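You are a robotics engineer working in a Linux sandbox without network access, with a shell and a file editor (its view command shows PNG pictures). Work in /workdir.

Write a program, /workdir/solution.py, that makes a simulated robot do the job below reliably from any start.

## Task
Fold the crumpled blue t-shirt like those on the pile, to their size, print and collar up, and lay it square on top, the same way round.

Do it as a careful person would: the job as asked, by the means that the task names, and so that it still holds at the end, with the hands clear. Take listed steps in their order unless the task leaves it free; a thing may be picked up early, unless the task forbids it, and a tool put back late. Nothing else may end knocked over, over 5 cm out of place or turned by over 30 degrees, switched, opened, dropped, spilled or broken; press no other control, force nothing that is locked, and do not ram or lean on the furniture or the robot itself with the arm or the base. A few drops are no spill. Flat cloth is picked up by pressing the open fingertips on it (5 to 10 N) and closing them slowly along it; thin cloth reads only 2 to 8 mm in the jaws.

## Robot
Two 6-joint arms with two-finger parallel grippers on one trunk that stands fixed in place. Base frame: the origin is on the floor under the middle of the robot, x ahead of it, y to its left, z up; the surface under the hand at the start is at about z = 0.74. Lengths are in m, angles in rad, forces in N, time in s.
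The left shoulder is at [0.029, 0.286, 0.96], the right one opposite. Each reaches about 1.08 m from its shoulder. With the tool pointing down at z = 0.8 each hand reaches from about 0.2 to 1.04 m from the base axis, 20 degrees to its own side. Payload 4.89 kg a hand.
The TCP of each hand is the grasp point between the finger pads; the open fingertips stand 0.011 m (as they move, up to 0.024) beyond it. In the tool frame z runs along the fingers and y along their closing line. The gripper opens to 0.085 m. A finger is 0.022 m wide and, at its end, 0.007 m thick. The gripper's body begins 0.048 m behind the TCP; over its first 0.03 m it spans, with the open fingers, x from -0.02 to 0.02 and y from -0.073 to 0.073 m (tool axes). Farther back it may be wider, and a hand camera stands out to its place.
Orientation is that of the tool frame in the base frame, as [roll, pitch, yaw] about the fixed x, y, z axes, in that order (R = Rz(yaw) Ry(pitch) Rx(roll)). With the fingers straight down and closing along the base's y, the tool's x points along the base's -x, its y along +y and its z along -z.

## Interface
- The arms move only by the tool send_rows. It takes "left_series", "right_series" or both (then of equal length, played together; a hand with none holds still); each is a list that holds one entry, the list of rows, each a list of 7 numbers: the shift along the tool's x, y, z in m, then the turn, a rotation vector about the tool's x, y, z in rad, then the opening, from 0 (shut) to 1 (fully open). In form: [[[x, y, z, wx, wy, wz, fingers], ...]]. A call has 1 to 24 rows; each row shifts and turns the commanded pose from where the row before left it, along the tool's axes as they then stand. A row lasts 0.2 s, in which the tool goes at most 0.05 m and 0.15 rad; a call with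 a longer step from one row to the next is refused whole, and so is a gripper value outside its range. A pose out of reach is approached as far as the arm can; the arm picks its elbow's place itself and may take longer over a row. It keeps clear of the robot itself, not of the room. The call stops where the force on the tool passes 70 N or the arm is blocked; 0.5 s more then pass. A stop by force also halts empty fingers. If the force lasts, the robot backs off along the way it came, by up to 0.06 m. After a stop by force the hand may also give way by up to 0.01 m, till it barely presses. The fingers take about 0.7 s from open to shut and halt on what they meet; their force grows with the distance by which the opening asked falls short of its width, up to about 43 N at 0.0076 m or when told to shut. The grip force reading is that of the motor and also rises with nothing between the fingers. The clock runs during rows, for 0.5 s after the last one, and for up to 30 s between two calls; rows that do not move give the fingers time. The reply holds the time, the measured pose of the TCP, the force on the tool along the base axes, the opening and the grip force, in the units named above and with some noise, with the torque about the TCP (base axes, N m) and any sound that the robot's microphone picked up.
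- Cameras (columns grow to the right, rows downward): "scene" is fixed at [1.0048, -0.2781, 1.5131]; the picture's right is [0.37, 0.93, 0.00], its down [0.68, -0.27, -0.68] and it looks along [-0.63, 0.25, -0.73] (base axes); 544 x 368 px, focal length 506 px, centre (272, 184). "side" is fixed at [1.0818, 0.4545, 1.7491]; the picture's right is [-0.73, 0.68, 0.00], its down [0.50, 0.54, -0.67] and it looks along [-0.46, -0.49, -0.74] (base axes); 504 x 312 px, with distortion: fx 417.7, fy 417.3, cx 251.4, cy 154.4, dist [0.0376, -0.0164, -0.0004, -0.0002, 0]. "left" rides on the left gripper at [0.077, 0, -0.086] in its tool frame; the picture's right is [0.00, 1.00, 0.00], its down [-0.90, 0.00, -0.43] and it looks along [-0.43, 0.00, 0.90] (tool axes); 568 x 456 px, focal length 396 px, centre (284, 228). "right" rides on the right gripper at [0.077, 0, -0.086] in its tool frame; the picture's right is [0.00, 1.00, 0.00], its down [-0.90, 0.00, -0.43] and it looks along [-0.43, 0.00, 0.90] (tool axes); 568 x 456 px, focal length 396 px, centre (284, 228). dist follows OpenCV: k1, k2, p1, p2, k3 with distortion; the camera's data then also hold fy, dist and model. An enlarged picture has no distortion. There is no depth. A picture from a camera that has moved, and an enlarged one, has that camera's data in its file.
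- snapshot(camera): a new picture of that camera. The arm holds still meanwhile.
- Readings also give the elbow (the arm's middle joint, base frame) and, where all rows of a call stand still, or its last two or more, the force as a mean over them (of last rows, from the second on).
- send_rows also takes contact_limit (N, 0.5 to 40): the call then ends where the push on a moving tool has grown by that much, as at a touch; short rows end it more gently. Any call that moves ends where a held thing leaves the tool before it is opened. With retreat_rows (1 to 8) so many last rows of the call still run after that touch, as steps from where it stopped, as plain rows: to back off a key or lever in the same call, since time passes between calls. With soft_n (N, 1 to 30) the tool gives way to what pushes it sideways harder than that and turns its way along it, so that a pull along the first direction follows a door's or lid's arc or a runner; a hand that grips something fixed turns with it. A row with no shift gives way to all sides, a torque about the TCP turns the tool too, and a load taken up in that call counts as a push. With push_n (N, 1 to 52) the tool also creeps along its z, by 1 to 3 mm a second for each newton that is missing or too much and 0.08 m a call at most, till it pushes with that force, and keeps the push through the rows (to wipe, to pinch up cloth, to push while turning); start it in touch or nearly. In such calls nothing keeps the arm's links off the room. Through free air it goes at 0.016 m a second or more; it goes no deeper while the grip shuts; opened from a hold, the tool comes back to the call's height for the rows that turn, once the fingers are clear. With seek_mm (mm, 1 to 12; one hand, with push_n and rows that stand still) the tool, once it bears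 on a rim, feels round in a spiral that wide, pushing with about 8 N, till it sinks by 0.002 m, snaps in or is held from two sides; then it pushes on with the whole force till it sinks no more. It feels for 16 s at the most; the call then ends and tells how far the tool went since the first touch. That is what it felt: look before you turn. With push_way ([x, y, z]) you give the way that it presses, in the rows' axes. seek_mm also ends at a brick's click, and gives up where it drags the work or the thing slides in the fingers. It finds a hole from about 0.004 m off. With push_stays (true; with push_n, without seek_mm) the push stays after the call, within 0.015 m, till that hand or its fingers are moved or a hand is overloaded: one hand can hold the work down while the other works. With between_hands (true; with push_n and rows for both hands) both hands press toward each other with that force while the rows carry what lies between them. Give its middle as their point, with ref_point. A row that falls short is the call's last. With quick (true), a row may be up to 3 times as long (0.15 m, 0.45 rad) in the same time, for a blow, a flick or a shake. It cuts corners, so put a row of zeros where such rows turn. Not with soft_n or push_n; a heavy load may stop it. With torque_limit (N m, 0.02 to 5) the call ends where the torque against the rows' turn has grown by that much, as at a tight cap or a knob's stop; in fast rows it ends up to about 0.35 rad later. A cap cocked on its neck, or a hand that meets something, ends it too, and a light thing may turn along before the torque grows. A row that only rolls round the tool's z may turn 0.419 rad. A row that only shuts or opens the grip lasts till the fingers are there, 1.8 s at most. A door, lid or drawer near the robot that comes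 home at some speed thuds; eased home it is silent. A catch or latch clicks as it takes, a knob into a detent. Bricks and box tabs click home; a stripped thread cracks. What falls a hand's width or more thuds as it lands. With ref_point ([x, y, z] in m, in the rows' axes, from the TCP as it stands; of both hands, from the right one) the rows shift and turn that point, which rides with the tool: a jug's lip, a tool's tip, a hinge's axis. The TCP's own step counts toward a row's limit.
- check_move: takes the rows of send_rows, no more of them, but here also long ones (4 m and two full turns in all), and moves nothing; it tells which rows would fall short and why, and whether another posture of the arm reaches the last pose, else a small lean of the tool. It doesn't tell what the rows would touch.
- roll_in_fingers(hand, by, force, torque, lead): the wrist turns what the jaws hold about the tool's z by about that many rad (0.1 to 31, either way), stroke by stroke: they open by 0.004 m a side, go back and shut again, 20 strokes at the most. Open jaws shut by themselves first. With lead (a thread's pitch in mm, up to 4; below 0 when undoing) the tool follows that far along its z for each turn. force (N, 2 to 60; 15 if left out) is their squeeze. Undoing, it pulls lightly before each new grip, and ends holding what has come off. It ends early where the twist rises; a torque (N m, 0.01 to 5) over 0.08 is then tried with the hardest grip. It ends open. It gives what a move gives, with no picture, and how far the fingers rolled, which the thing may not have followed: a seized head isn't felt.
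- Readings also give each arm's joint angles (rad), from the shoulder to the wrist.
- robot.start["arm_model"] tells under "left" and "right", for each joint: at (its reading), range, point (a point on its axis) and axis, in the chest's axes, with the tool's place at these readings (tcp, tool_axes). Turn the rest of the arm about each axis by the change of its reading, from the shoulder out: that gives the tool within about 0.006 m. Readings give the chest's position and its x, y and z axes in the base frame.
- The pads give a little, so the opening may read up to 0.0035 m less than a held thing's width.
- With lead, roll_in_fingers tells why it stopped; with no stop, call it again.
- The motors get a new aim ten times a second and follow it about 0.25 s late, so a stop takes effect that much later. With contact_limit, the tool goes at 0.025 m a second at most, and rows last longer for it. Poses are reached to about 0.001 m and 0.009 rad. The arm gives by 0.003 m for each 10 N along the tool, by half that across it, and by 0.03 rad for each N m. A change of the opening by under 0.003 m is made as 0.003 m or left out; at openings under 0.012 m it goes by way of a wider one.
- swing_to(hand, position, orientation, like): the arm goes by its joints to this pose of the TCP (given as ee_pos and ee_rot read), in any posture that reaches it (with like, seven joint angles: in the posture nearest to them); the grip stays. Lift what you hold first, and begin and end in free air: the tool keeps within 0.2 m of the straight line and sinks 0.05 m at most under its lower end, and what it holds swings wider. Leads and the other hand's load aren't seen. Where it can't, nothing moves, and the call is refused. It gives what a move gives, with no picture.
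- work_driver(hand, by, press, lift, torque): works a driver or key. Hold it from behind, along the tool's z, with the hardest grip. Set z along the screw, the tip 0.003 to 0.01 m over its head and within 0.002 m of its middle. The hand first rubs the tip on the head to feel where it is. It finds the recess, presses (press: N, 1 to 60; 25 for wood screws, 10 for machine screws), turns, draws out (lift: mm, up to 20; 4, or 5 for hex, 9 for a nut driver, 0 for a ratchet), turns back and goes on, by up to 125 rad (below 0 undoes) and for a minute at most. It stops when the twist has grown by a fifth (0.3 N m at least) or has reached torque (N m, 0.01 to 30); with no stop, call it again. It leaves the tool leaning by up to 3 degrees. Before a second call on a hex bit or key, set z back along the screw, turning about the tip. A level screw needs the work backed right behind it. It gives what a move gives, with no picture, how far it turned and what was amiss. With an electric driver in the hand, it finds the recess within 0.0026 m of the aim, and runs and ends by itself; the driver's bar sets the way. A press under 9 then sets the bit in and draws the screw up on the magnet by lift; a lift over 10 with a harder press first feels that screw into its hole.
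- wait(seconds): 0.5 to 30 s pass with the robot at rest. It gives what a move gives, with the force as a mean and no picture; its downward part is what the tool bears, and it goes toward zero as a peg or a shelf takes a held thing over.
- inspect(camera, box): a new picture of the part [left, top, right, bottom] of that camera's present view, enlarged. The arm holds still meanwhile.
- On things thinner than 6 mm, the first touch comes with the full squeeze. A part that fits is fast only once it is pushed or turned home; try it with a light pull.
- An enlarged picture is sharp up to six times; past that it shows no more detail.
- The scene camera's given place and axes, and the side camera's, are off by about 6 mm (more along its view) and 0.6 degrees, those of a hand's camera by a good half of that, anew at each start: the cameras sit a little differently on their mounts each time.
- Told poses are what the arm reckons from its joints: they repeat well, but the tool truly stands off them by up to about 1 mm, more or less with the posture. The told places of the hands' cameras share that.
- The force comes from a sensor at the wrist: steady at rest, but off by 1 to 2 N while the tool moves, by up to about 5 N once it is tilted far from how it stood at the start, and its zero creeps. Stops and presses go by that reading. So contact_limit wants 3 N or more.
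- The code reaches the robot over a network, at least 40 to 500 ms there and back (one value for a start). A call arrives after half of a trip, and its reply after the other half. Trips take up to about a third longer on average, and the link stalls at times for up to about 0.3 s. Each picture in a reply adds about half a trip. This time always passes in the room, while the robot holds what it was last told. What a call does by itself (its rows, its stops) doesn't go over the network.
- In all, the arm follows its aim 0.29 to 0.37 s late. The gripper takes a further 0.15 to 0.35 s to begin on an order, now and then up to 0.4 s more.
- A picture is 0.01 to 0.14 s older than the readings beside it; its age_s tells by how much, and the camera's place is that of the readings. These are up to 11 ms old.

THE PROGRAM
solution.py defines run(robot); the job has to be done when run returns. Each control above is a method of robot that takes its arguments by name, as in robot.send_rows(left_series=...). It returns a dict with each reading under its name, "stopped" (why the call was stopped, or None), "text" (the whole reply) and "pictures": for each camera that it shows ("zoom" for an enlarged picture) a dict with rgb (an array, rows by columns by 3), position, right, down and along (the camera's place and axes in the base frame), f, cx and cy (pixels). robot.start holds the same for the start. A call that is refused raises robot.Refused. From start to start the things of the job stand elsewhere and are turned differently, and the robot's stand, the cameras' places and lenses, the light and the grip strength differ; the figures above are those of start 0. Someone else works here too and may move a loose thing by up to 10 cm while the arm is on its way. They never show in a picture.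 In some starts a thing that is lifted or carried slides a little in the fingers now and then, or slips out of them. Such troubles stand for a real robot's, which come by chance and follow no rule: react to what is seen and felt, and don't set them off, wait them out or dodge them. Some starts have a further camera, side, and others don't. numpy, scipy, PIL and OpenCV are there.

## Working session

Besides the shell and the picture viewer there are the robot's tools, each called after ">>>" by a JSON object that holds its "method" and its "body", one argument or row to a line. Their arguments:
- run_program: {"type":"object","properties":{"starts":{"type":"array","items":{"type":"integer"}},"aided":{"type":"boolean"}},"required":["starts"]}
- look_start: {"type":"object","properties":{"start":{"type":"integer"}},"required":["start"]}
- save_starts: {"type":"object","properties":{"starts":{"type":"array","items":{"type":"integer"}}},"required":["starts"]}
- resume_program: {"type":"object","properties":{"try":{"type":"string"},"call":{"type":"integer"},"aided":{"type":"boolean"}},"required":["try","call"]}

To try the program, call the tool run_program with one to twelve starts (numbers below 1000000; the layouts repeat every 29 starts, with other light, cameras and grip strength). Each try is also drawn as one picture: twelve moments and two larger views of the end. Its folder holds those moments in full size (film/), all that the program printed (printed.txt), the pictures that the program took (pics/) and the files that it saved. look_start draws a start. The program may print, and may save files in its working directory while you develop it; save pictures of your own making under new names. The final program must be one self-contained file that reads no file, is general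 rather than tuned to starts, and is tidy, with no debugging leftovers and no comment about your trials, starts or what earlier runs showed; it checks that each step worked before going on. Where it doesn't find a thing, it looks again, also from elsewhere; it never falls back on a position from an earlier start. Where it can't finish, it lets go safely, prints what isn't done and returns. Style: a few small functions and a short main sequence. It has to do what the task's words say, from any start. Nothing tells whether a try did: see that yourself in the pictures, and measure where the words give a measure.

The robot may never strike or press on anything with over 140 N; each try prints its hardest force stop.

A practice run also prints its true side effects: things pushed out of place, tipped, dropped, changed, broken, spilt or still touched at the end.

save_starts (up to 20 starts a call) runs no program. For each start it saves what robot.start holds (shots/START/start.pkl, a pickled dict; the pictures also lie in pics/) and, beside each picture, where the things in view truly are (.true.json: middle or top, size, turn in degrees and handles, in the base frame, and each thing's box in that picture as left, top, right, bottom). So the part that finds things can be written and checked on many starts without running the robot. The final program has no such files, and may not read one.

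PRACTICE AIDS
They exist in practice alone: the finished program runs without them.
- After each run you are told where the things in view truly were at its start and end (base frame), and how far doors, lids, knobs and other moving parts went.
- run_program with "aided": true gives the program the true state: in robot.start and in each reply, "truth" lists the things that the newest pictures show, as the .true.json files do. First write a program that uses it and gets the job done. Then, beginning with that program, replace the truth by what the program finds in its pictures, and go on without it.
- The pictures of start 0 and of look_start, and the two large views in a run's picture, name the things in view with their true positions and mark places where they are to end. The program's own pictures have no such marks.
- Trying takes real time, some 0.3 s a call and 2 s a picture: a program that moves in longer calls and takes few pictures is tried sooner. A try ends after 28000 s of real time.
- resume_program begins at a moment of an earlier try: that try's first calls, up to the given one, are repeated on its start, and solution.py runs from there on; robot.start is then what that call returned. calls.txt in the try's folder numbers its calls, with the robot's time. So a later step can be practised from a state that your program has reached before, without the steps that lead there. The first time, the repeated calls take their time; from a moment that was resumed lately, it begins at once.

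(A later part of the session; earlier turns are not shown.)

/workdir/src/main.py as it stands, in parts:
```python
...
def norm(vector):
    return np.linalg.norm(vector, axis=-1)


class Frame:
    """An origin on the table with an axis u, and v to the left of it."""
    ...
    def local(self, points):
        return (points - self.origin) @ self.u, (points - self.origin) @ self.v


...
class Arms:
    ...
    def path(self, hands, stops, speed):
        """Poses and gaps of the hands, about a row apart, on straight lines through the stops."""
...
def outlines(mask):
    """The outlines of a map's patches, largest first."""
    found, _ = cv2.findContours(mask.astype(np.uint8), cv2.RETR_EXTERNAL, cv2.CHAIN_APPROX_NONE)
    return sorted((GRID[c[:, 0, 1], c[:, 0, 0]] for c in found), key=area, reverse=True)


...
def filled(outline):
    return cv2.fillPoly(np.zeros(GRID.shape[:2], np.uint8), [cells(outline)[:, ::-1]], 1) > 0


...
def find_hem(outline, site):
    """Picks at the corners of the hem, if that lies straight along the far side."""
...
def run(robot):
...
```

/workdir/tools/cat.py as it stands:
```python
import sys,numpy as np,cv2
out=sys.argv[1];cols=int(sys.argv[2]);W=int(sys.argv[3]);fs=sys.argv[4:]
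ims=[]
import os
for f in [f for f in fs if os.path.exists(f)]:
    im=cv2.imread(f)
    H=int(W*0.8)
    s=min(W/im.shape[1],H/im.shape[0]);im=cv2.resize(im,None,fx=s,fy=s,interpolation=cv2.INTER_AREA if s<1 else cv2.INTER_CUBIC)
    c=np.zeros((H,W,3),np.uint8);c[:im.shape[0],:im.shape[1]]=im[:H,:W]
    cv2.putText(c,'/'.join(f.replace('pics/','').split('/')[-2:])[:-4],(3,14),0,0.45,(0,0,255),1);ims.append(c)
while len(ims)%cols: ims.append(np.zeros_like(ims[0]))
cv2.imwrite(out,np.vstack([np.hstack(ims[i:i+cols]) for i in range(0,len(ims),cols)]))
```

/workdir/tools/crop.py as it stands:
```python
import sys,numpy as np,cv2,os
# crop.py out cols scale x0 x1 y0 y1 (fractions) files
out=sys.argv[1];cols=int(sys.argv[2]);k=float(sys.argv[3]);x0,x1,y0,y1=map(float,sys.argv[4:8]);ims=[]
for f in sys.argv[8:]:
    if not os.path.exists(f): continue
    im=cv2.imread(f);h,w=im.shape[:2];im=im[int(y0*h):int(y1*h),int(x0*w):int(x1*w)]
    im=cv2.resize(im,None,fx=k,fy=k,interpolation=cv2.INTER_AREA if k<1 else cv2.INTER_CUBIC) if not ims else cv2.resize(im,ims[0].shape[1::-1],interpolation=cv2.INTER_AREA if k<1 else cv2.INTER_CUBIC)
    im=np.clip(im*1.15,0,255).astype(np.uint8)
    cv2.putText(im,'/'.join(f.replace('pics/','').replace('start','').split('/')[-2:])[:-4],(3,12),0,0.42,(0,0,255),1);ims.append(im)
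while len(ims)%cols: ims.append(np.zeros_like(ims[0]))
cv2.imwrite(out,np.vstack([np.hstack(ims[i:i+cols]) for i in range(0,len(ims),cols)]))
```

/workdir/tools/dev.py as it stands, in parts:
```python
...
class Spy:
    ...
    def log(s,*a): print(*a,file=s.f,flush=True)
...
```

View /workdir/view/a.png

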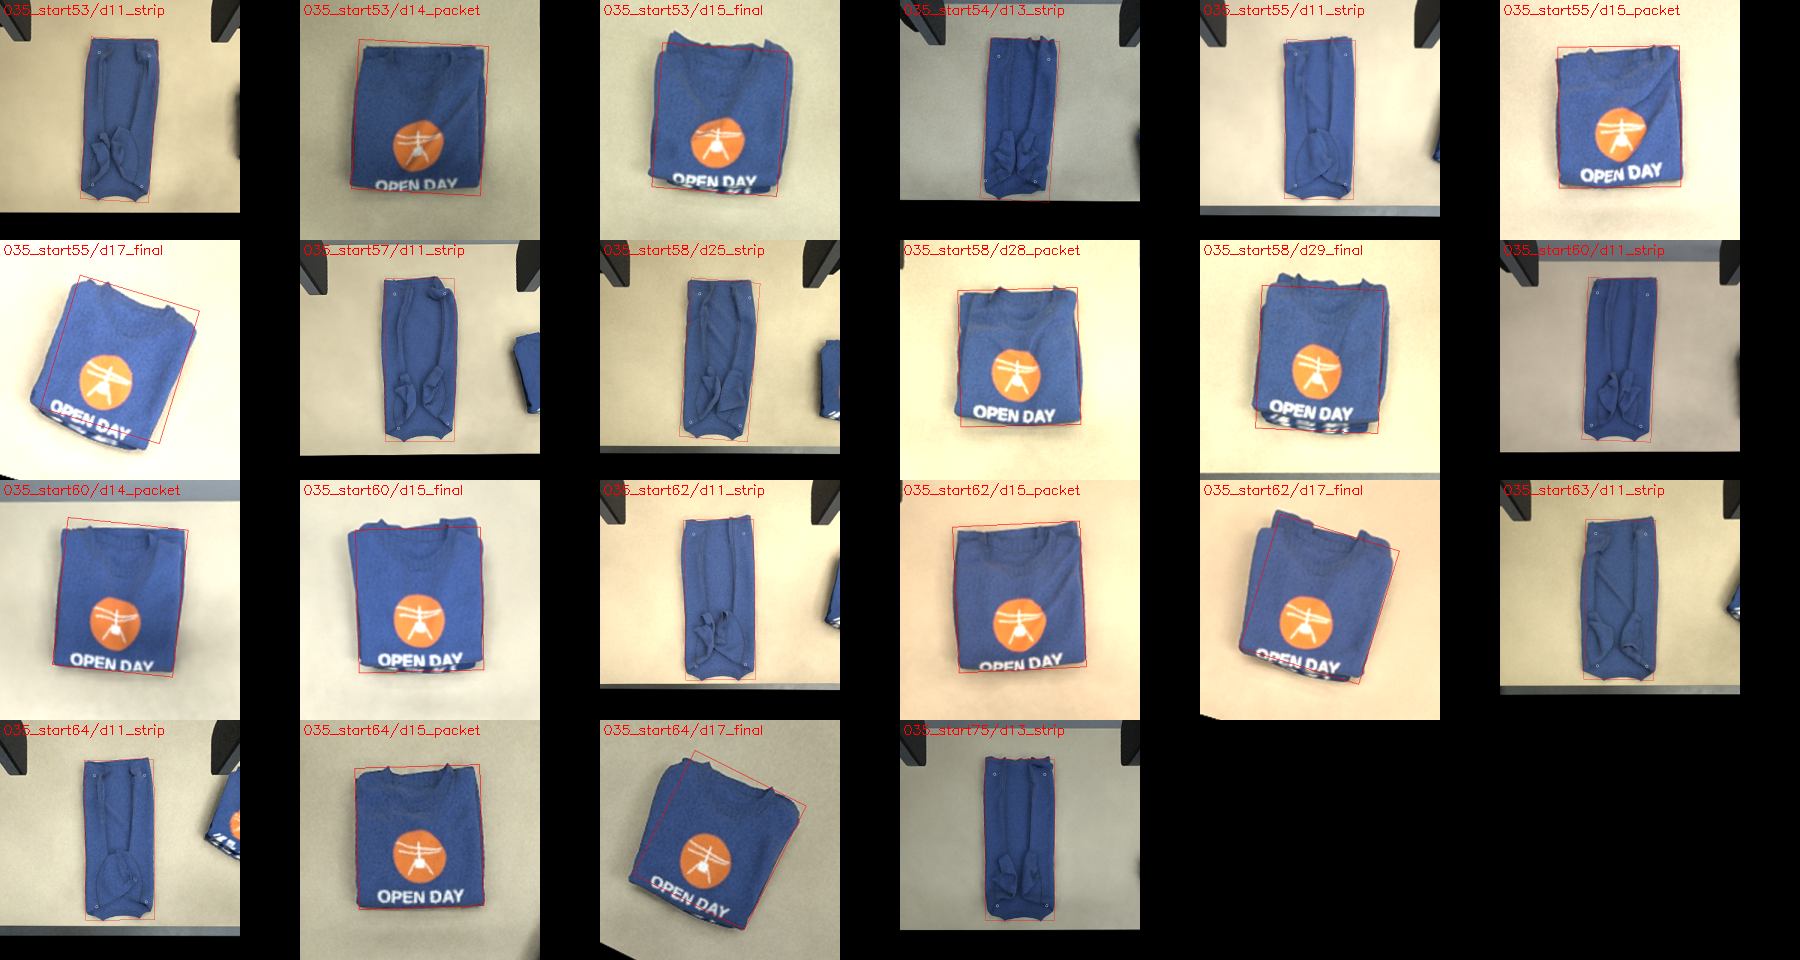

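```bash
cd /workdir && python - <<'E'
import glob,subprocess
fs=[]
for s in (54,57,59,61,63,75,58):
    L=sorted(glob.glob(f'runs/035_start{s}/d*'))
    i=[k for k,f in enumerate(L) if 'heap' in f][1]
    row=L[i:i+6]
    row=[f for f in row if not any(w in f for w in('side','flat'))]
    fs+=row+['view/blank.png']*(6-len(row))
import numpy as np,cv2; cv2.imwrite('view/blank.png',np.zeros((10,10,3),np.uint8))
subprocess.run(['python','tools/cat.py','view/a.png','6','300']+fs)
E
```

```text
(no output)
```

View /workdir/view/a.png

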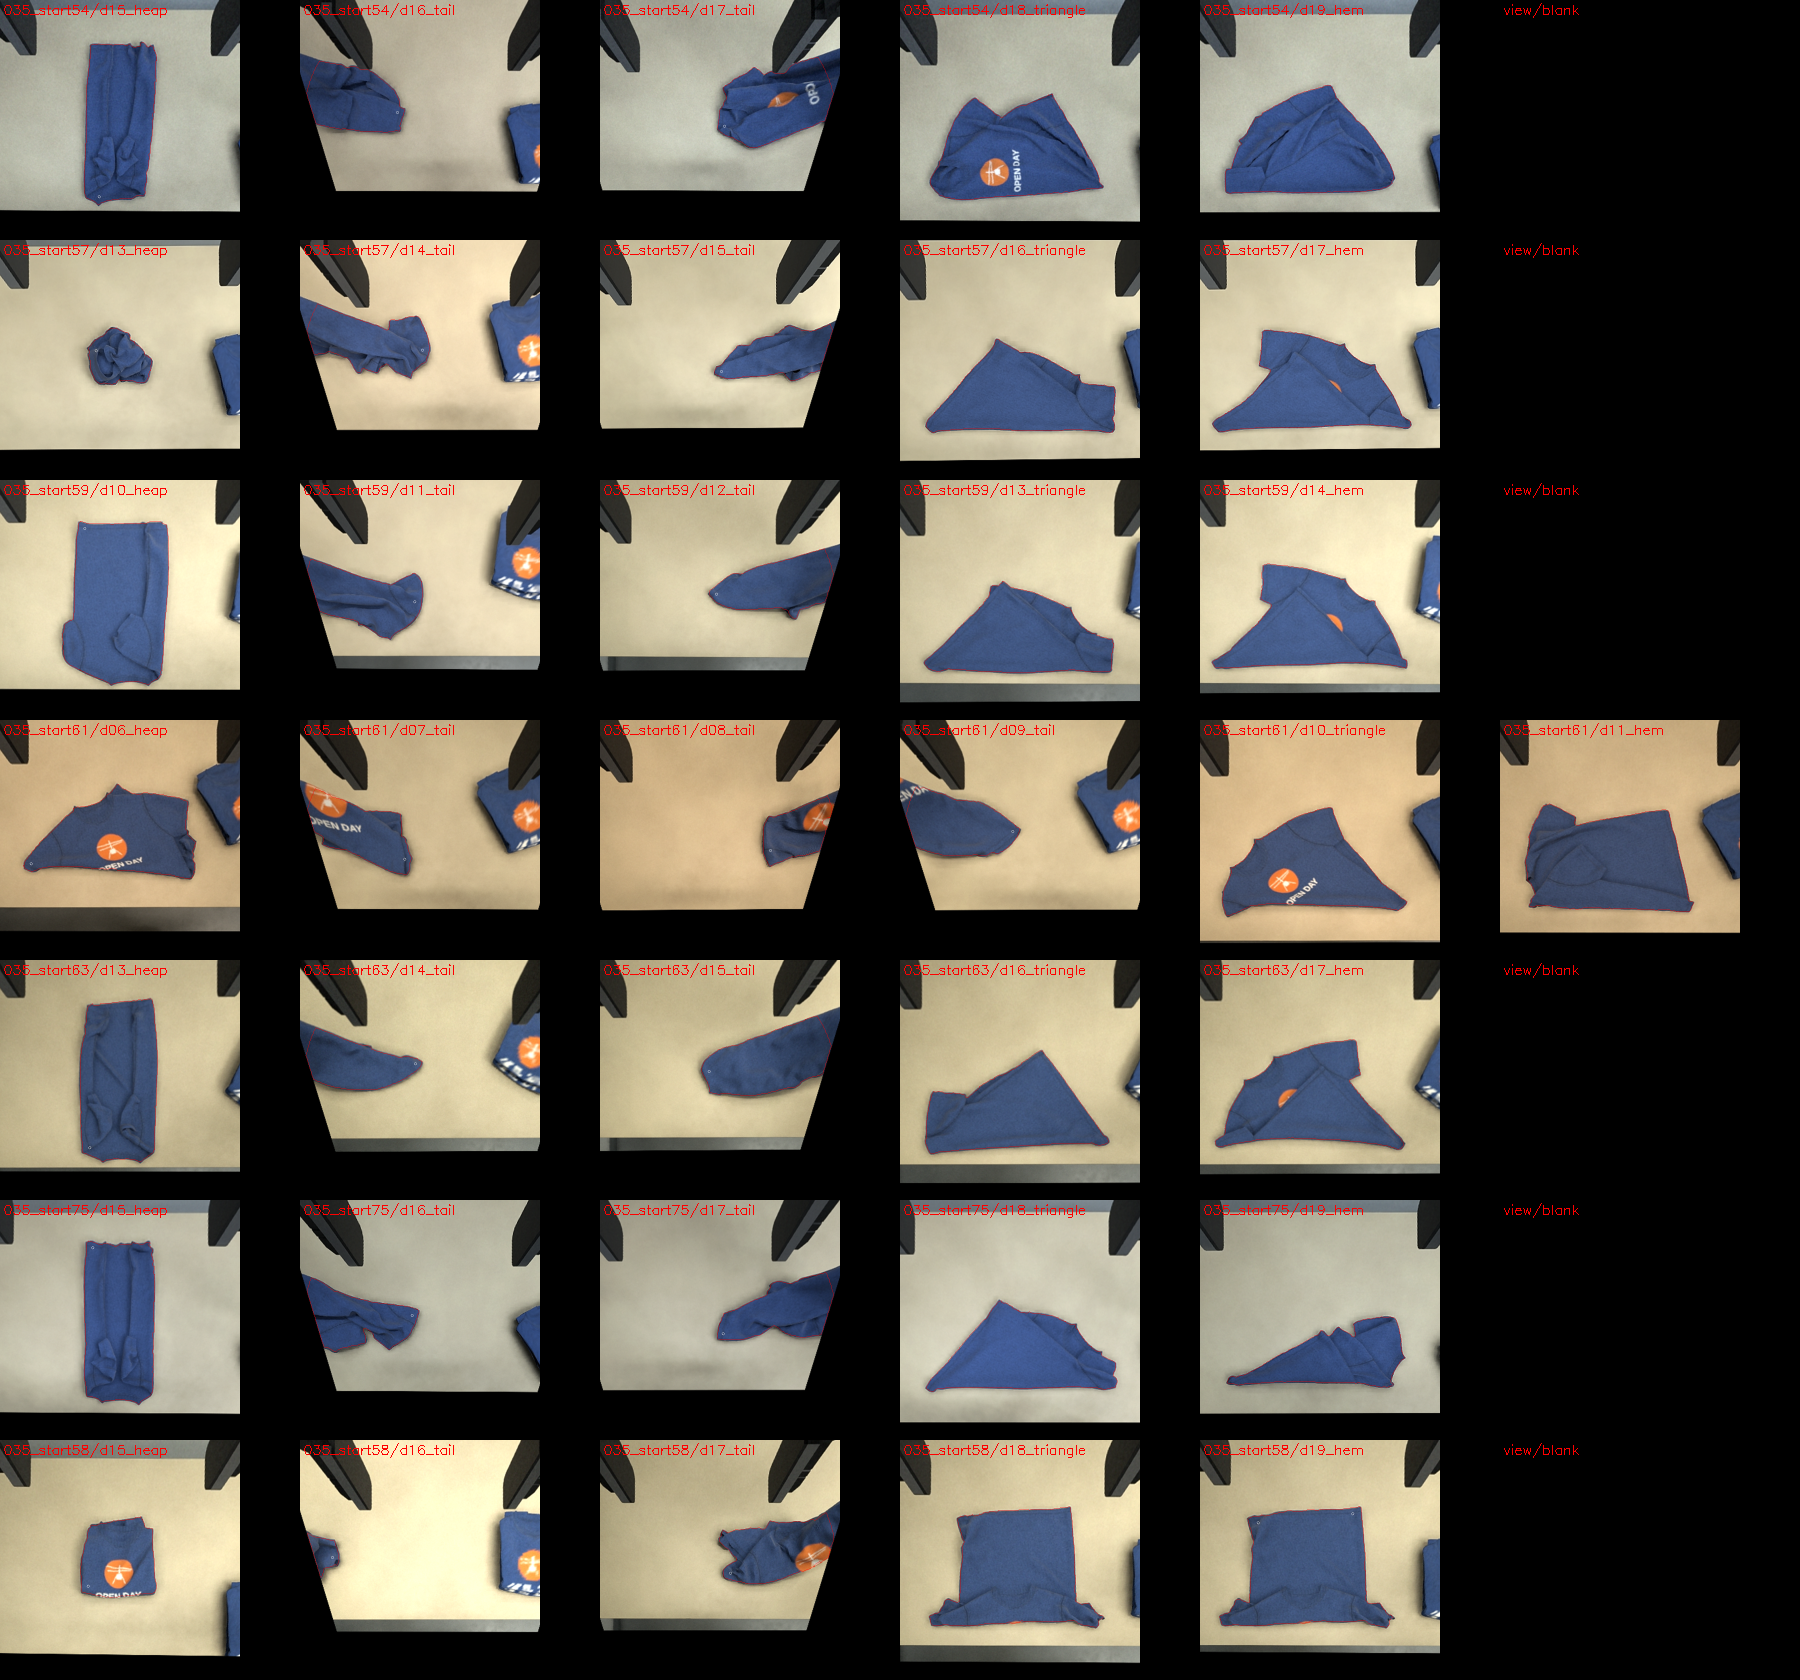

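```bash
cd /workdir && sed -n '/^#93 /,/^#103 /p' runs/035_start54/log.txt | grep -v 'taken\|body' | cut -c1-250; echo; sed -n '/^#91 /,/^#103 /p' runs/035_start75/log.txt | grep -v 'taken\|body' | cut -c1-250; echo; sed -n '/^#72 /,/^#78 /p' runs/035_start59/log.txt | cut -c1-350; echo;  sed -n '/^#96 /,/^#99 /p' runs/035_start57/log.txt | cut -c1-350; echo; sed -n '/^#126 /,/^#132 /p' runs/035_start64/log.txt | cut -c1-250; python tools/crop.py view/a.png 6 1.0 0.29 0.71 0.5 1.0 runs/035_start54/d1[123]* runs/035_start75/d1[123]* runs/035_start57/d11* runs/035_start53/d11* runs/035_start55/d11* runs/035_start60/d11* runs/035_start62/d11* runs/035_start64/d11*
```

```text
#93 t=189.7 real=4/915 send_rows [16]   L [0.3552, 0.1454, 0.778] F[0.5, 0.1, 0.6] gap 0.0477 0.0 | R [0.3554, -0.0038, 0.7746] F[-0.5, -0.5, 0.6] gap 0.0489 0.1
#94 t=192.7 real=21/936 send_rows [7] {'push_n': 7}  L [0.383, 0.1442, 0.7662] F[0.0, 0.5, 3.8] gap 0.0 34.7 | R [0.3822, -0.0045, 0.7672] F[-0.4, -1.0, 2.4] gap 0.0033 44.1
>> gaps [0.0, 3.3]
#95 t=194.5 real=13/950 send_rows [1]   L [0.3832, 0.1437, 0.7657] F[0.1, -0.8, 3.0] gap 0.0489 0.5 | R [0.3817, -0.0046, 0.767] F[-0.9, -1.1, 1.7] gap 0.0477 0.2
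>> MISS
#96 t=198.6 real=12/962 send_rows [17]   L [0.4289, 0.0475, 1.2931] F[0.7, 0.8, -0.9] gap 0.0852 0.0 | R [0.4473, -0.5308, 1.075] F[-0.4, -0.1, 0.3] gap 0.0477 0.1
#97 t=None real=2/964 snapshot  {'camera': 'left'}  
>> neck -0.005 0.101 -0.021
>> strip 0.482 0.196 0.209 0.188 -2.953
#98 t=203.1 real=5/969 send_rows [16]   L [0.3536, 0.1465, 0.778] F[0.5, 0.7, 0.6] gap 0.0483 0.2 | R [0.3689, -0.0043, 0.7729] F[-0.4, -1.2, 1.1] gap 0.0477 0.0
#99 t=205.8 real=20/989 send_rows [7] {'push_n': 7}  L [0.3816, 0.1449, 0.7659] F[0.3, 0.4, 5.6] gap 0.0 5.2 | R [0.3962, -0.006, 0.7674] F[-1.7, -1.2, 3.9] gap 0.0069 4.7
>> gaps [0.0, 6.9]
#100 t=208.4 real=21/1011 send_rows [1]   L [0.3818, 0.1447, 0.7668] F[0.5, -0.3, 3.6] gap 0.0483 0.2 | R [0.3953, -0.0058, 0.7675] F[-0.5, -1.0, 3.6] gap 0.0483 0.0
>> MISS
#101 t=212.6 real=18/1029 send_rows [17]   L [0.4304, 0.0491, 1.2913] F[0.9, 1.0, -1.1] gap 0.0852 0.0 | R [0.4474, -0.5305, 1.0739] F[-0.1, 0.1, -0.1] gap 0.048 0.0
#102 t=None real=1/1030 snapshot  {'camera': 'left'}  
>> neck 0.016 0.066 -0.022
>> strip 0.483 0.195 0.207 0.187 -3.889
>> SETBACK the sides are not folded straight
#103 t=214.2 real=2/1033 send_rows [3]   R [0.4503, -0.4996, 1.1235] F[0.1, 0.0, -0.9] gap 0.048 0.1

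#91 t=198.6 real=5/999 send_rows [18]   L [0.3377, 0.0783, 0.7782] F[-0.2, -0.1, 0.1] gap 0.0484 0.0 | R [0.3427, -0.0703, 0.7776] F[0.6, -0.4, 1.2] gap 0.0484 0.0
#92 t=200.9 real=12/1011 send_rows [7] {'push_n': 7}  L [0.3651, 0.0785, 0.7668] F[-1.6, -0.3, 2.4] gap 0.0 33.0 | R [0.3685, -0.0705, 0.7716] F[0.1, -0.3, 1.5] gap 0.0 29.4
>> gaps [0.0, 0.0]
#93 t=202.5 real=13/1024 send_rows [1]   L [0.3656, 0.0781, 0.767] F[-1.1, -0.1, 3.9] gap 0.0484 0.2 | R [0.3682, -0.0705, 0.7716] F[0.1, -0.2, 1.7] gap 0.048 0.1
>> MISS
#94 t=207.1 real=17/1041 send_rows [19]   L [0.449, 0.5799, 1.0732] F[-1.2, -0.3, 0.3] gap 0.048 0.1 | R [0.4316, -0.0, 1.2943] F[-0.1, 0.3, 0.4] gap 0.0832 0.0
#95 t=None real=1/1042 snapshot  {'camera': 'right'}  
>> neck -0.009 0.116 -0.007
>> strip 0.492 0.205 0.212 0.198 0.367
#96 t=212.8 real=5/1047 send_rows [18]   L [0.3282, 0.0767, 0.7748] F[-0.2, 0.5, 0.7] gap 0.048 0.1 | R [0.3396, -0.0721, 0.777] F[0.5, 0.2, 1.2] gap 0.0476 0.1
#97 t=215.0 real=12/1059 send_rows [7] {'push_n': 7}  L [0.3551, 0.0771, 0.7668] F[-1.4, -0.2, 0.7] gap 0.0016 43.9 | R [0.3662, -0.0711, 0.7714] F[-0.2, 0.0, 1.2] gap 0.0 35.1
>> gaps [1.6, 0.0]
#98 t=216.6 real=13/1072 send_rows [1]   L [0.3552, 0.0771, 0.7669] F[-1.7, 0.8, 3.2] gap 0.0484 0.6 | R [0.3661, -0.0711, 0.7715] F[-0.2, 0.2, 1.0] gap 0.0484 0.0
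>> MISS
#99 t=221.3 real=15/1087 send_rows [19]   L [0.449, 0.5815, 1.0728] F[-0.5, 0.2, 0.0] gap 0.048 0.1 | R [0.4305, -0.0009, 1.2932] F[-0.5, -0.3, 1.0] gap 0.0852 0.0
#100 t=None real=1/1088 snapshot  {'camera': 'right'}  
>> neck -0.006 0.106 0.002
>> strip 0.482 0.206 0.212 0.201 -0.034
#101 t=226.8 real=6/1095 send_rows [18]   L [0.3398, 0.0808, 0.7765] F[-0.4, 0.0, 0.6] gap 0.048 0.0 | R [0.3408, -0.0669, 0.7769] F[-0.1, 0.1, 1.4] gap 0.0472 0.0
#102 t=229.7 real=17/1112 send_rows [7] {'push_n': 7}  L [0.3672, 0.0807, 0.766] F[-1.7, 0.7, 3.1] gap 0.0024 43.6 | R [0.3661, -0.0673, 0.7708] F[0.6, 0.2, 1.3] gap 0.0 35.8
>> gaps [2.4, 0.0]
#103 t=231.9 real=16/1128 send_rows [1]   L [0.3674, 0.0811, 0.7657] F[-0.9, 0.5, 3.4] gap 0.048 0.4 | R [0.3666, -0.0668, 0.771] F[0.6, 0.0, 1.0] gap 0.0488 0.1

#72 t=153.0 real=6/740 send_rows [20]   L [0.45, 0.5759, 1.0733] F[-0.2, -1.0, 0.4] gap 0.0853 0.0 | R [0.9552, -0.0089, 0.7705] F[-0.3, 1.5, 0.3] gap 0.0407 0.1
#73 t=155.2 real=15/754 send_rows [7] {'push_n': 7}  R [0.9491, 0.0101, 0.7684] F[-0.8, -0.6, 7.3] gap 0.0024 38.8
>> gaps [2.4]
#74 t=157.7 real=23/778 send_rows [9]   R [0.9694, 0.0796, 0.7733] F[-0.9, 3.3, -0.5] gap 0.002 38.8
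#75 t=159.1 real=11/789 send_rows [1]   R [0.9692, 0.0798, 0.774] F[-1.1, 3.4, 1.1] gap 0.028 0.2
#76 t=160.9 real=13/802 send_rows [4]  STOP:stopped in row 4 (right hand): the arm was blocked (forearm on something outside); the commanded pose is now the measured one R [0.9673, 0.1193, 0.792] F[-1.6, 3.5, -1.0] gap 0.028 0.1
      note the right forearm leant on something, up to 66 N / hardest press of base, trunk or arm so far: 46 N / stops so far: 1 / stopped in row 4 (right hand): the arm was blocked (forearm on something outside); the commanded pose is now the measured one
>> SETBACK stopped in row 4 (right hand): the arm was blocked (forearm on something outside); the commanded pose is now the measured one
#77 t=162.6 real=7/809 send_rows [4]   L [0.4497, 0.5003, 1.1235] F[-0.6, 0.2, -0.5] gap 0.0853 0.0
      note the right forearm leant on something, up to 10 N / hardest press of base, trunk or arm so far: 46 N / stops so far: 1
#78 t=168.3 real=7/816 send_rows [24]   R [0.4765, -0.4679, 1.1121] F[0.5, 0.8, -0.6] gap 0.028 0.1

#96 t=240.0 real=12/1089 send_rows [15]   L [0.4194, 0.2444, 0.7775] F[0.2, -0.3, 0.4] gap 0.0475 0.0 | R [0.4337, 0.0939, 0.7752] F[-0.3, -0.4, 0.6] gap 0.0465 0.0
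#97 t=243.2 real=24/1113 send_rows [7] {'push_n': 7}  L [0.4465, 0.2444, 0.7656] F[0.2, 0.3, 4.9] gap 0.0013 6.7 | R [0.4611, 0.095, 0.7675] F[-1.6, 0.5, 4.6] gap 0.0023 27.0
>> gaps [1.3, 2.3]
#98 t=246.7 real=28/1142 send_rows [24]  STOP:stopped in row 13 (left hand): the held thing left the tool; the commanded pose is now the measured one L [0.6273, 0.2491, 0.9383] F[-0.5, -1.1, 0.3] gap 0.0 0.1 | R [0.6353, 0.0972, 0.9326] F[-0.4, -0.1, 0.0] gap 0.0023 26.9
      note stopped in row 13 (left hand): the held thing left the tool; the commanded pose is now the measured one
>> SETBACK stopped in row 13 (left hand): the held thing left the tool; the commanded pose is now the measured one
#99 t=249.0 real=20/1162 send_rows [6]   R [0.6349, 0.11, 1.1638] F[-0.8, -0.1, -0.8] gap 0.0023 26.2

#126 t=300.2 real=3/1319 send_rows [7]   L [0.4511, 0.4492, 1.3648] F[-0.2, 0.0, 0.1] gap 0.0853 0.0 | R [0.4511, -0.4504, 1.3647] F[-0.5, 0.3, 0.6] gap 0.0853 0.1
#127 t=None real=1/1320 snapshot  {'camera': 'left'}  
      note taken
#128 t=None real=1/1321 snapshot  {'camera': 'right'}  
      note taken
#129 t=307.5 real=5/1327 send_rows [16]   L [0.4497, 0.3519, 1.0728] F[-0.6, -0.4, 0.1] gap 0.0853 0.0 | R [0.8284, -0.3802, 0.8376] F[-0.7, 0.7, 0.5] gap 0.059 0.1
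#130 t=310.7 real=15/1342 send_rows [7] {'push_n': 6}  R [0.8289, -0.3802, 0.8237] F[-1.2, -0.2, 0.5] gap 0.0 25.4
>> SETBACK the shirt was not found
#131 t=312.7 real=14/1356 send_rows [1]   L [0.4497, 0.3518, 1.0728] F[-0.4, -0.1, 0.2] gap 0.0396 0.0 | R [0.8289, -0.3802, 0.8237] F[-1.0, -0.3, 0.7] gap 0.04 0.0
#132 t=316.5 real=10/1365 send_rows [14]   R [0.449, -0.5017, 1.1228] F[-0.4, 0.3, -0.2] gap 0.04 0.1
```

View /workdir/view/a.png

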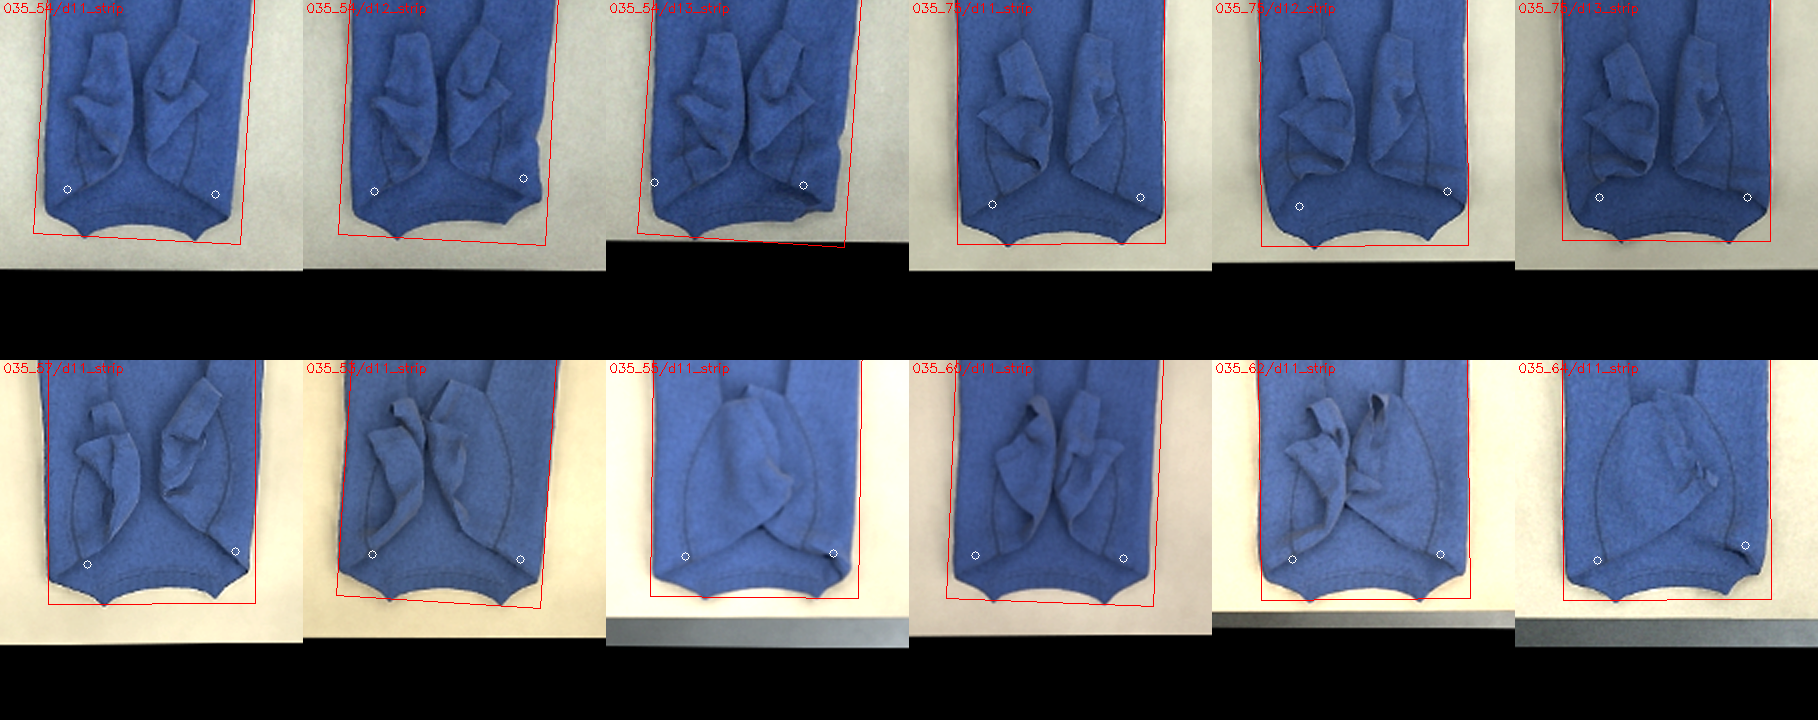

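```bash
cd /workdir && sed -n 70,80p runs/035_start59/calls.txt | cut -c1-400; grep -l 'leant' runs/*/log.txt; grep -h 'leant' runs/*/log.txt | cut -c1-200 | head; ls runs/035_start59/film; cat tools/kin.py | head -50
```

```text
70 147.8 s send_rows
71 147.9 s snapshot
72 153.0 s send_rows
73 155.2 s send_rows
74 157.7 s send_rows
75 159.1 s send_rows
76 160.9 s send_rows
77 162.6 s send_rows
78 168.3 s send_rows
79 169.3 s send_rows
80 170.5 s send_rows
runs/035_start59/log.txt
      note the right forearm leant on something, up to 66 N / hardest press of base, trunk or arm so far: 46 N / stops so far: 1 / stopped in row 4 (right hand): the arm was blocked (forearm on someth
      note the right forearm leant on something, up to 10 N / hardest press of base, trunk or arm so far: 46 N / stops so far: 1
      note the right forearm leant on something, up to 10 N / hardest press of base, trunk or arm so far: 46 N / stops so far: 1
00_0s.png
01_18s.png
02_42s.png
03_59s.png
04_77s.png
05_95s.png
06_122s.png
07_148s.png
08_178s.png
09_211s.png
10_248s.png
11_293s.png
import numpy as np,pickle
from scipy.spatial.transform import Rotation as Rot
from scipy.optimize import least_squares
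D=pickle.load(open('/workdir/shots/0/start.pkl','rb'))
M=D['arm_model'];CH=np.array([0,0,0.96])
def fk(h,q,pts=False):
    m=M[h];R=np.eye(3);t=np.zeros(3);P=[]
    for i in range(7):
        a=np.array(m['axis'][i]);p=np.array(m['point'][i])
        P.append(R@p+t+CH)
        if not a.any(): continue
        Ri=Rot.from_rotvec(a*(q[i]-m['at'][i])).as_matrix()
        t=t+R@(p-Ri@p);R=R@Ri
    out=R@np.array(m['tcp'])+t+CH,R@np.array(m['tool_axes']).T
    return (*out,np.array(P)) if pts else out
def ik(h,p,R,q0=None):
    m=M[h];q0=np.array(m['at'] if q0 is None else q0);idx=[0,1,3,4,5,6];rg=np.array(m['range'])[idx]
    def full(x): q=q0.copy();q[idx]=x;return q
    def f(x):
        pp,RR=fk(h,full(x));return np.r_[pp-p,0.3*Rot.from_matrix(RR.T@R).as_rotvec()]
    r=least_squares(f,np.clip(q0[idx],rg[:,0]+1e-3,rg[:,1]-1e-3),bounds=(rg[:,0],rg[:,1]),max_nfev=60)
    return full(r.x),np.linalg.norm(r.fun)
if __name__=='__main__':
    import sys;sys.path.insert(0,'/workdir/tools')
    from lib0 import down
    for z,tilt in [(0.75,0),(0.75,-0.5),(1.1,0),(1.3,0),(1.4,0),(1.4,-0.6),(1.55,-1.0),(1.55,-1.57)]:
        out=[]
        for x in np.arange(0.3,1.25,0.05):
            q,e=ik('left',np.array([x,0.42,z]),down(0,tilt).as_matrix())
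            if e<1e-3: out.append(round(x,2))
        print(z,tilt,out[0] if out else None,out[-1] if out else None)
```

View /workdir/runs/035_start59/film.png

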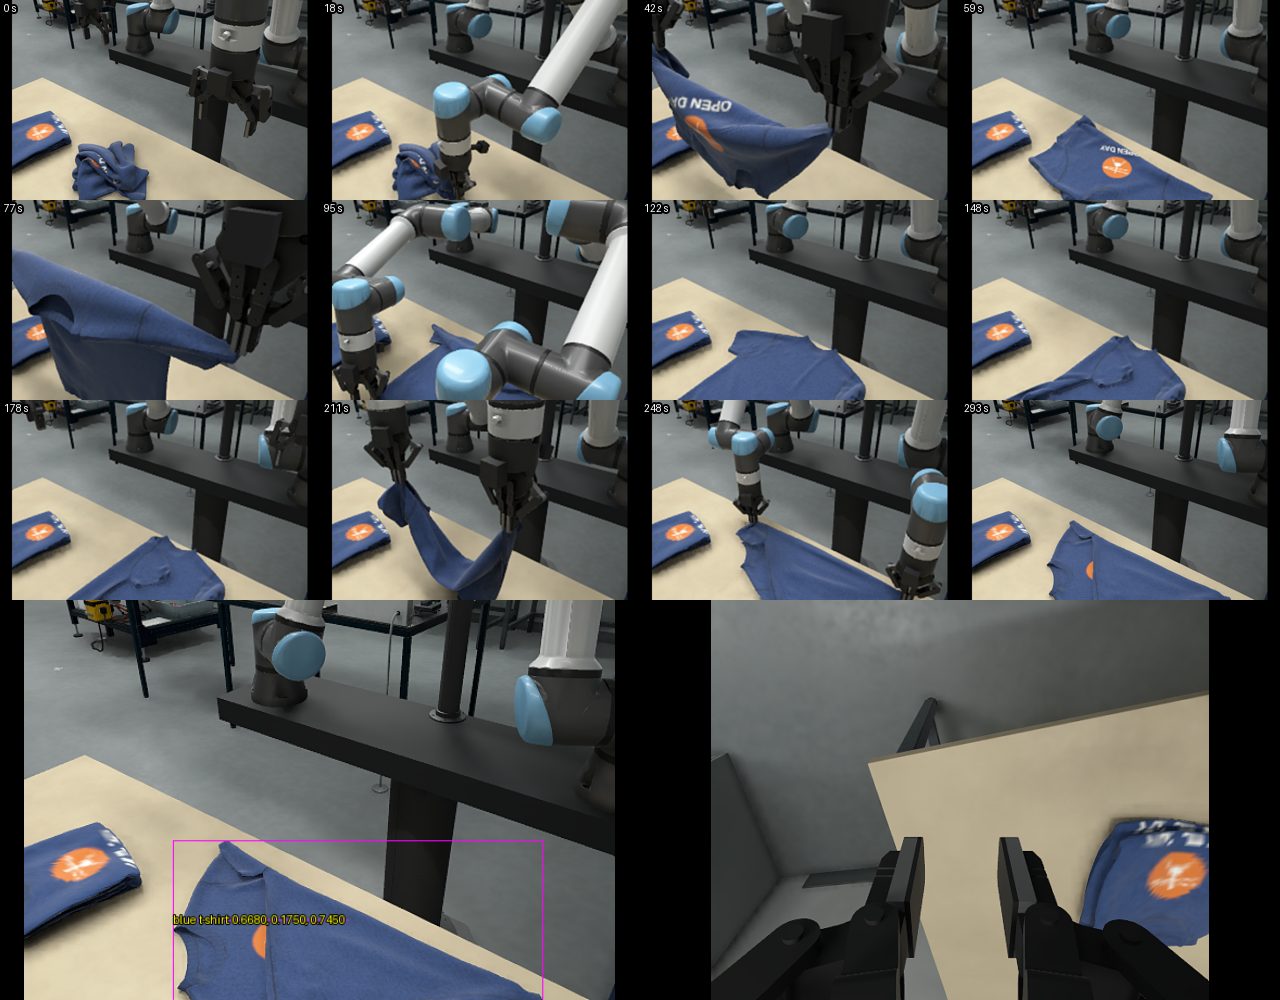

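```bash
cd /workdir && cat tools/res.py src/r2.py; for d in runs/03[1-5]*; do python - $d <<'E'
import sys,re,numpy as np
L=open(sys.argv[1]+'/log.txt').read().split('\n')
for i,l in enumerate(L):
    if l.startswith('>> stand'):
        st=np.array(eval(l[9:]))
        if np.hypot(*st)<0.015: continue
        g=lambda l:[float(x) for x in re.findall(r'-?\d+\.\d+',l)]
        a=g([x for x in L[:i] if x.startswith('>> pile')][-1]);b=g([x for x in L[i:] if x.startswith('>> pile')][0])
        y=np.radians(a[2]);d=np.subtract(b[:2],a[:2])
        print(sys.argv[1],st,np.round([d@[np.cos(y),np.sin(y)],d@[-np.sin(y),np.cos(y)]],3),round(b[2]-a[2],1))
E
done
```

```text
def resumed(robot,layout,site,aim=(0,0)):
    """dev: Arms and Desk for a resumed try"""
    s0=_pickle.load(open('/workdir/shots/0/start.pkl','rb'))
    robot.start.setdefault('arm_model',s0['arm_model']); robot.start.setdefault('pictures',{})
    if not robot.start['pictures']: robot.start['pictures']={'scene':0}
    robot=Spy(robot); arms=Arms(robot); arms.aim_error['left']+=aim
    for h in HANDS:
        g=robot.start[h+'_finger_gap']; arms.gap[h]=0 if g<0.012 else min(g,OPEN)
    t=_pickle.load(open('/workdir/tools/tables.pkl','rb'))[layout]
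    pile=Packet(Frame(t['pile'],np.array([np.cos(t['yaw']),np.sin(t['yaw'])])),0.239,0.206,0.778,None)
    return arms,Desk(filled(t['box']),pile,Frame(site,np.array([1.,0])))
VAR.update(snap=1,tilt=0.22,dz=1)
def run(robot):
    arms,desk=resumed(robot,24,(0.6,0.12),(-0.005,-0.004))
    pile=desk.pile._replace(frame=Frame((0.596,-0.322),np.array([1.,-0.03])))
    hand='right'; xy=np.array([0.71,0.12])
    view = see(picture_of(arms, hand, xy, 1.12), TABLE + 0.012)
    patches = outlines(view.cloth & desk.top & ~covered(pile, 0.012))
    packet, length, width = box(patches[0], desk.site.u)
    span=width-0.044
    picks = {h: rim(patches[0], packet.at(0, SIDE[h] * span / 2), -packet.u, 0.032) for h in HANDS}
    pinch(arms, desk, picks, 0.05, 0.22)
    def two(F,a,z,t=0): return {h:x._replace(tilt=-SIDE[h]*t) for h,x in abreast(F,a,span,z,True).items()}
    P=pile.frame;T=pile.top
    arms.move(two(packet,-0.07,TABLE+0.12),two(packet,0.0,T+length+0.02),two(P,0.02,T+length+0.02,0.2),speed=0.16,rest=2); cams(arms)
    place0=arms.place
    arms.place=lambda h: place0(h)._replace(tilt=-SIDE[h]*0.2,yaw=-SIDE[h]*np.pi/2)
    arms.move(two(P,0.0,T+length-0.03,0.2),two(P,-0.07,T+length-0.08,0.2),two(P,-0.15,T+0.07,0.2),two(P,-0.19,T+0.015,0.2),speed=0.12); cams(arms)
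    arms.move(two(P,-0.14,T+0.015,0.2),speed=0.08); cams(arms)
    arms.move(two(P,-0.088,T+0.02,0.2),speed=0.08); cams(arms)
    arms.grip(HANDS, 0.022)
    arms.move(two(P,-0.15,T+0.04,0.2),speed=0.08); cams(arms)
    arms.move(two(P,-0.15,T+0.14,0),speed=0.15)
    arms.place=place0
    view = see(picture_of(arms, hand, pile.frame.origin, 1.2, pile.frame.yaw), pile.top + 0.015)
    show('final', pile.frame.origin, [corners_of(*pile[:3])], [], half=0.2)
runs/031_start34 [-0.06  0.  ] [-0.056  0.002] -2.5
runs/031_start56 [0.   0.12] [-0.008  0.12 ] 3.5
runs/032_start30 [-0.04 -0.  ] [-0.048  0.003] -2.8
runs/032_start33 [-0.08  0.  ] [-0.081  0.002] 0.0
runs/032_start37 [-0.07  0.  ] [-0.072  0.002] 0.0
runs/033_start38 [0.   0.03] [-0.006  0.029] 2.2
runs/033_start52 [-0.02  0.03] [-0.023  0.03 ] 2.5
runs/035_start55 [-0.09  0.07] [-0.101  0.07 ] 1.6
runs/035_start62 [-0.09 -0.  ] [-0.091  0.   ] 1.4
runs/035_start64 [-0.19 -0.  ] [-0.196  0.   ] 0.0Traceback (most recent call last):
  File "<stdin>", line 2, in <module>
FileNotFoundError: [Errno 2] No such file or directory: 'runs/034_start46/log.txt'
```

```bash
cd /workdir && cat > tools/t10.py <<'E'
import sys,glob,re;sys.path.insert(0,'tools')
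exec(open('src/main.py').read());exec(open('tools/dev.py').read())
note=lambda *a:None; show=lambda *a,**k:None
def from_png(f):
    im=cv2.imread(f)[::-1,::-1]; red=((im[...,2]>250)&(im[...,1]<5)&(im[...,0]<5)).astype(np.uint8)
    c=max(cv2.findContours(red,cv2.RETR_EXTERNAL,cv2.CHAIN_APPROX_NONE)[0],key=cv2.contourArea)[:,0,::-1]
    return outlines(filled((c-360)*0.001+(0.7,0)))[0]
site=Frame((0.7,0),np.array([1.,0]))
if __name__=='__main__':
  for d in sorted(glob.glob('runs/0[23]*')):
    if d<'runs/020': continue
    fs=sorted(glob.glob(d+'/d*'))
    for i,f in enumerate(fs):
        if 'triangle' not in f: continue
        o=from_png(f)
        if find_hem(o,site): continue
        nxt=fs[i+1] if i+1<len(fs) and 'hem' in fs[i+1] else None
        ok=bool(find_hem(from_png(nxt),site)) if nxt else None
        peak=o[np.argmax(o@site.u)]
        ends=sorted((o[np.argmax(o@(s*site.v-0.5*site.u))] for s in (1,-1)),key=lambda e:norm(e-peak))
        E=Frame(ends[0],peak-ends[0]);L=norm(peak-ends[0]);al,ac=E.local(o);ac=ac*np.sign(E.v@site.u)
        prof=[ac[abs(al-a)<0.004].max() for a in np.arange(0.06,L-0.015,0.01)]
        print(f[5:],ok,'near %.3f far %.3f'%(L,norm(peak-ends[1])),'dev %.3f %.3f'%(min(prof),max(prof)),'L' if ends[0][1]>0 else 'R')
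E
python tools/t10.py
```

```text
020_start16/d04_triangle.png False near 0.342 far 0.390 dev -0.000 0.008 R
020_start2/d04_triangle.png True near 0.330 far 0.373 dev 0.014 0.129 R
020_start21/d04_triangle.png True near 0.347 far 0.369 dev 0.004 0.131 R
021_start0/d04_triangle.png True near 0.336 far 0.382 dev 0.004 0.120 R
021_start12/d04_triangle.png True near 0.347 far 0.381 dev 0.004 0.132 R
021_start2/d04_triangle.png True near 0.275 far 0.490 dev -0.007 0.042 R
021_start21/d04_triangle.png True near 0.327 far 0.381 dev 0.002 0.089 R
022_start12/d04_triangle.png False near 0.340 far 0.381 dev 0.009 0.092 R
022_start24/d04_triangle.png True near 0.283 far 0.515 dev -0.051 0.038 R
031_start29/d04_triangle.png True near 0.327 far 0.390 dev 0.012 0.126 R
031_start35/d09_triangle.png True near 0.388 far 0.508 dev -0.061 0.006 R
031_start40/d04_triangle.png True near 0.296 far 0.448 dev 0.017 0.085 R
031_start48/d16_triangle.png False near 0.333 far 0.479 dev -0.052 -0.004 R
031_start56/d04_triangle.png True near 0.273 far 0.438 dev -0.006 0.077 R
032_start30/d04_triangle.png True near 0.285 far 0.521 dev -0.041 0.039 R
032_start31/d04_triangle.png True near 0.338 far 0.381 dev 0.009 0.127 R
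032_start36/d04_triangle.png True near 0.285 far 0.528 dev -0.056 0.032 R
032_start37/d04_triangle.png True near 0.363 far 0.382 dev 0.013 0.145 R
033_start44/d17_triangle.png False near 0.342 far 0.448 dev 0.002 0.007 R
033_start45/d04_triangle.png True near 0.341 far 0.371 dev 0.008 0.128 R
033_start46/d04_triangle.png True near 0.365 far 0.368 dev 0.008 0.140 R
033_start46/d18_triangle.png False near 0.386 far 0.402 dev -0.011 0.037 R
033_start47/d04_triangle.png True near 0.322 far 0.471 dev -0.015 0.067 R
033_start49/d04_triangle.png True near 0.273 far 0.480 dev 0.012 0.061 R
033_start50/d04_triangle.png True near 0.282 far 0.461 dev 0.021 0.080 R
035_start53/d04_triangle.png True near 0.288 far 0.459 dev 0.019 0.078 R
035_start54/d04_triangle.png True near 0.232 far 0.505 dev -0.030 0.021 R
035_start54/d18_triangle.png False near 0.318 far 0.457 dev -0.001 0.009 R
035_start55/d04_triangle.png True near 0.352 far 0.390 dev 0.009 0.139 R
035_start57/d04_triangle.png True near 0.293 far 0.507 dev -0.037 0.045 R
035_start57/d16_triangle.png False near 0.342 far 0.442 dev -0.003 0.009 L
035_start58/d04_triangle.png True near 0.270 far 0.522 dev -0.036 0.032 R
035_start59/d04_triangle.png True near 0.328 far 0.389 dev 0.017 0.130 R
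035_start59/d13_triangle.png False near 0.345 far 0.418 dev -0.004 0.016 L
035_start60/d04_triangle.png True near 0.293 far 0.500 dev -0.008 0.037 R
035_start61/d04_triangle.png None near 0.357 far 0.380 dev 0.004 0.131 R
035_start61/d10_triangle.png False near 0.369 far 0.448 dev -0.025 -0.002 R
035_start62/d04_triangle.png True near 0.296 far 0.493 dev -0.043 0.041 R
035_start63/d04_triangle.png True near 0.276 far 0.474 dev 0.030 0.071 R
035_start63/d16_triangle.png False near 0.338 far 0.454 dev -0.000 0.002 R
035_start75/d04_triangle.png True near 0.345 far 0.383 dev 0.019 0.141 R
035_start75/d18_triangle.png False near 0.348 far 0.431 dev -0.000 0.007 L
```

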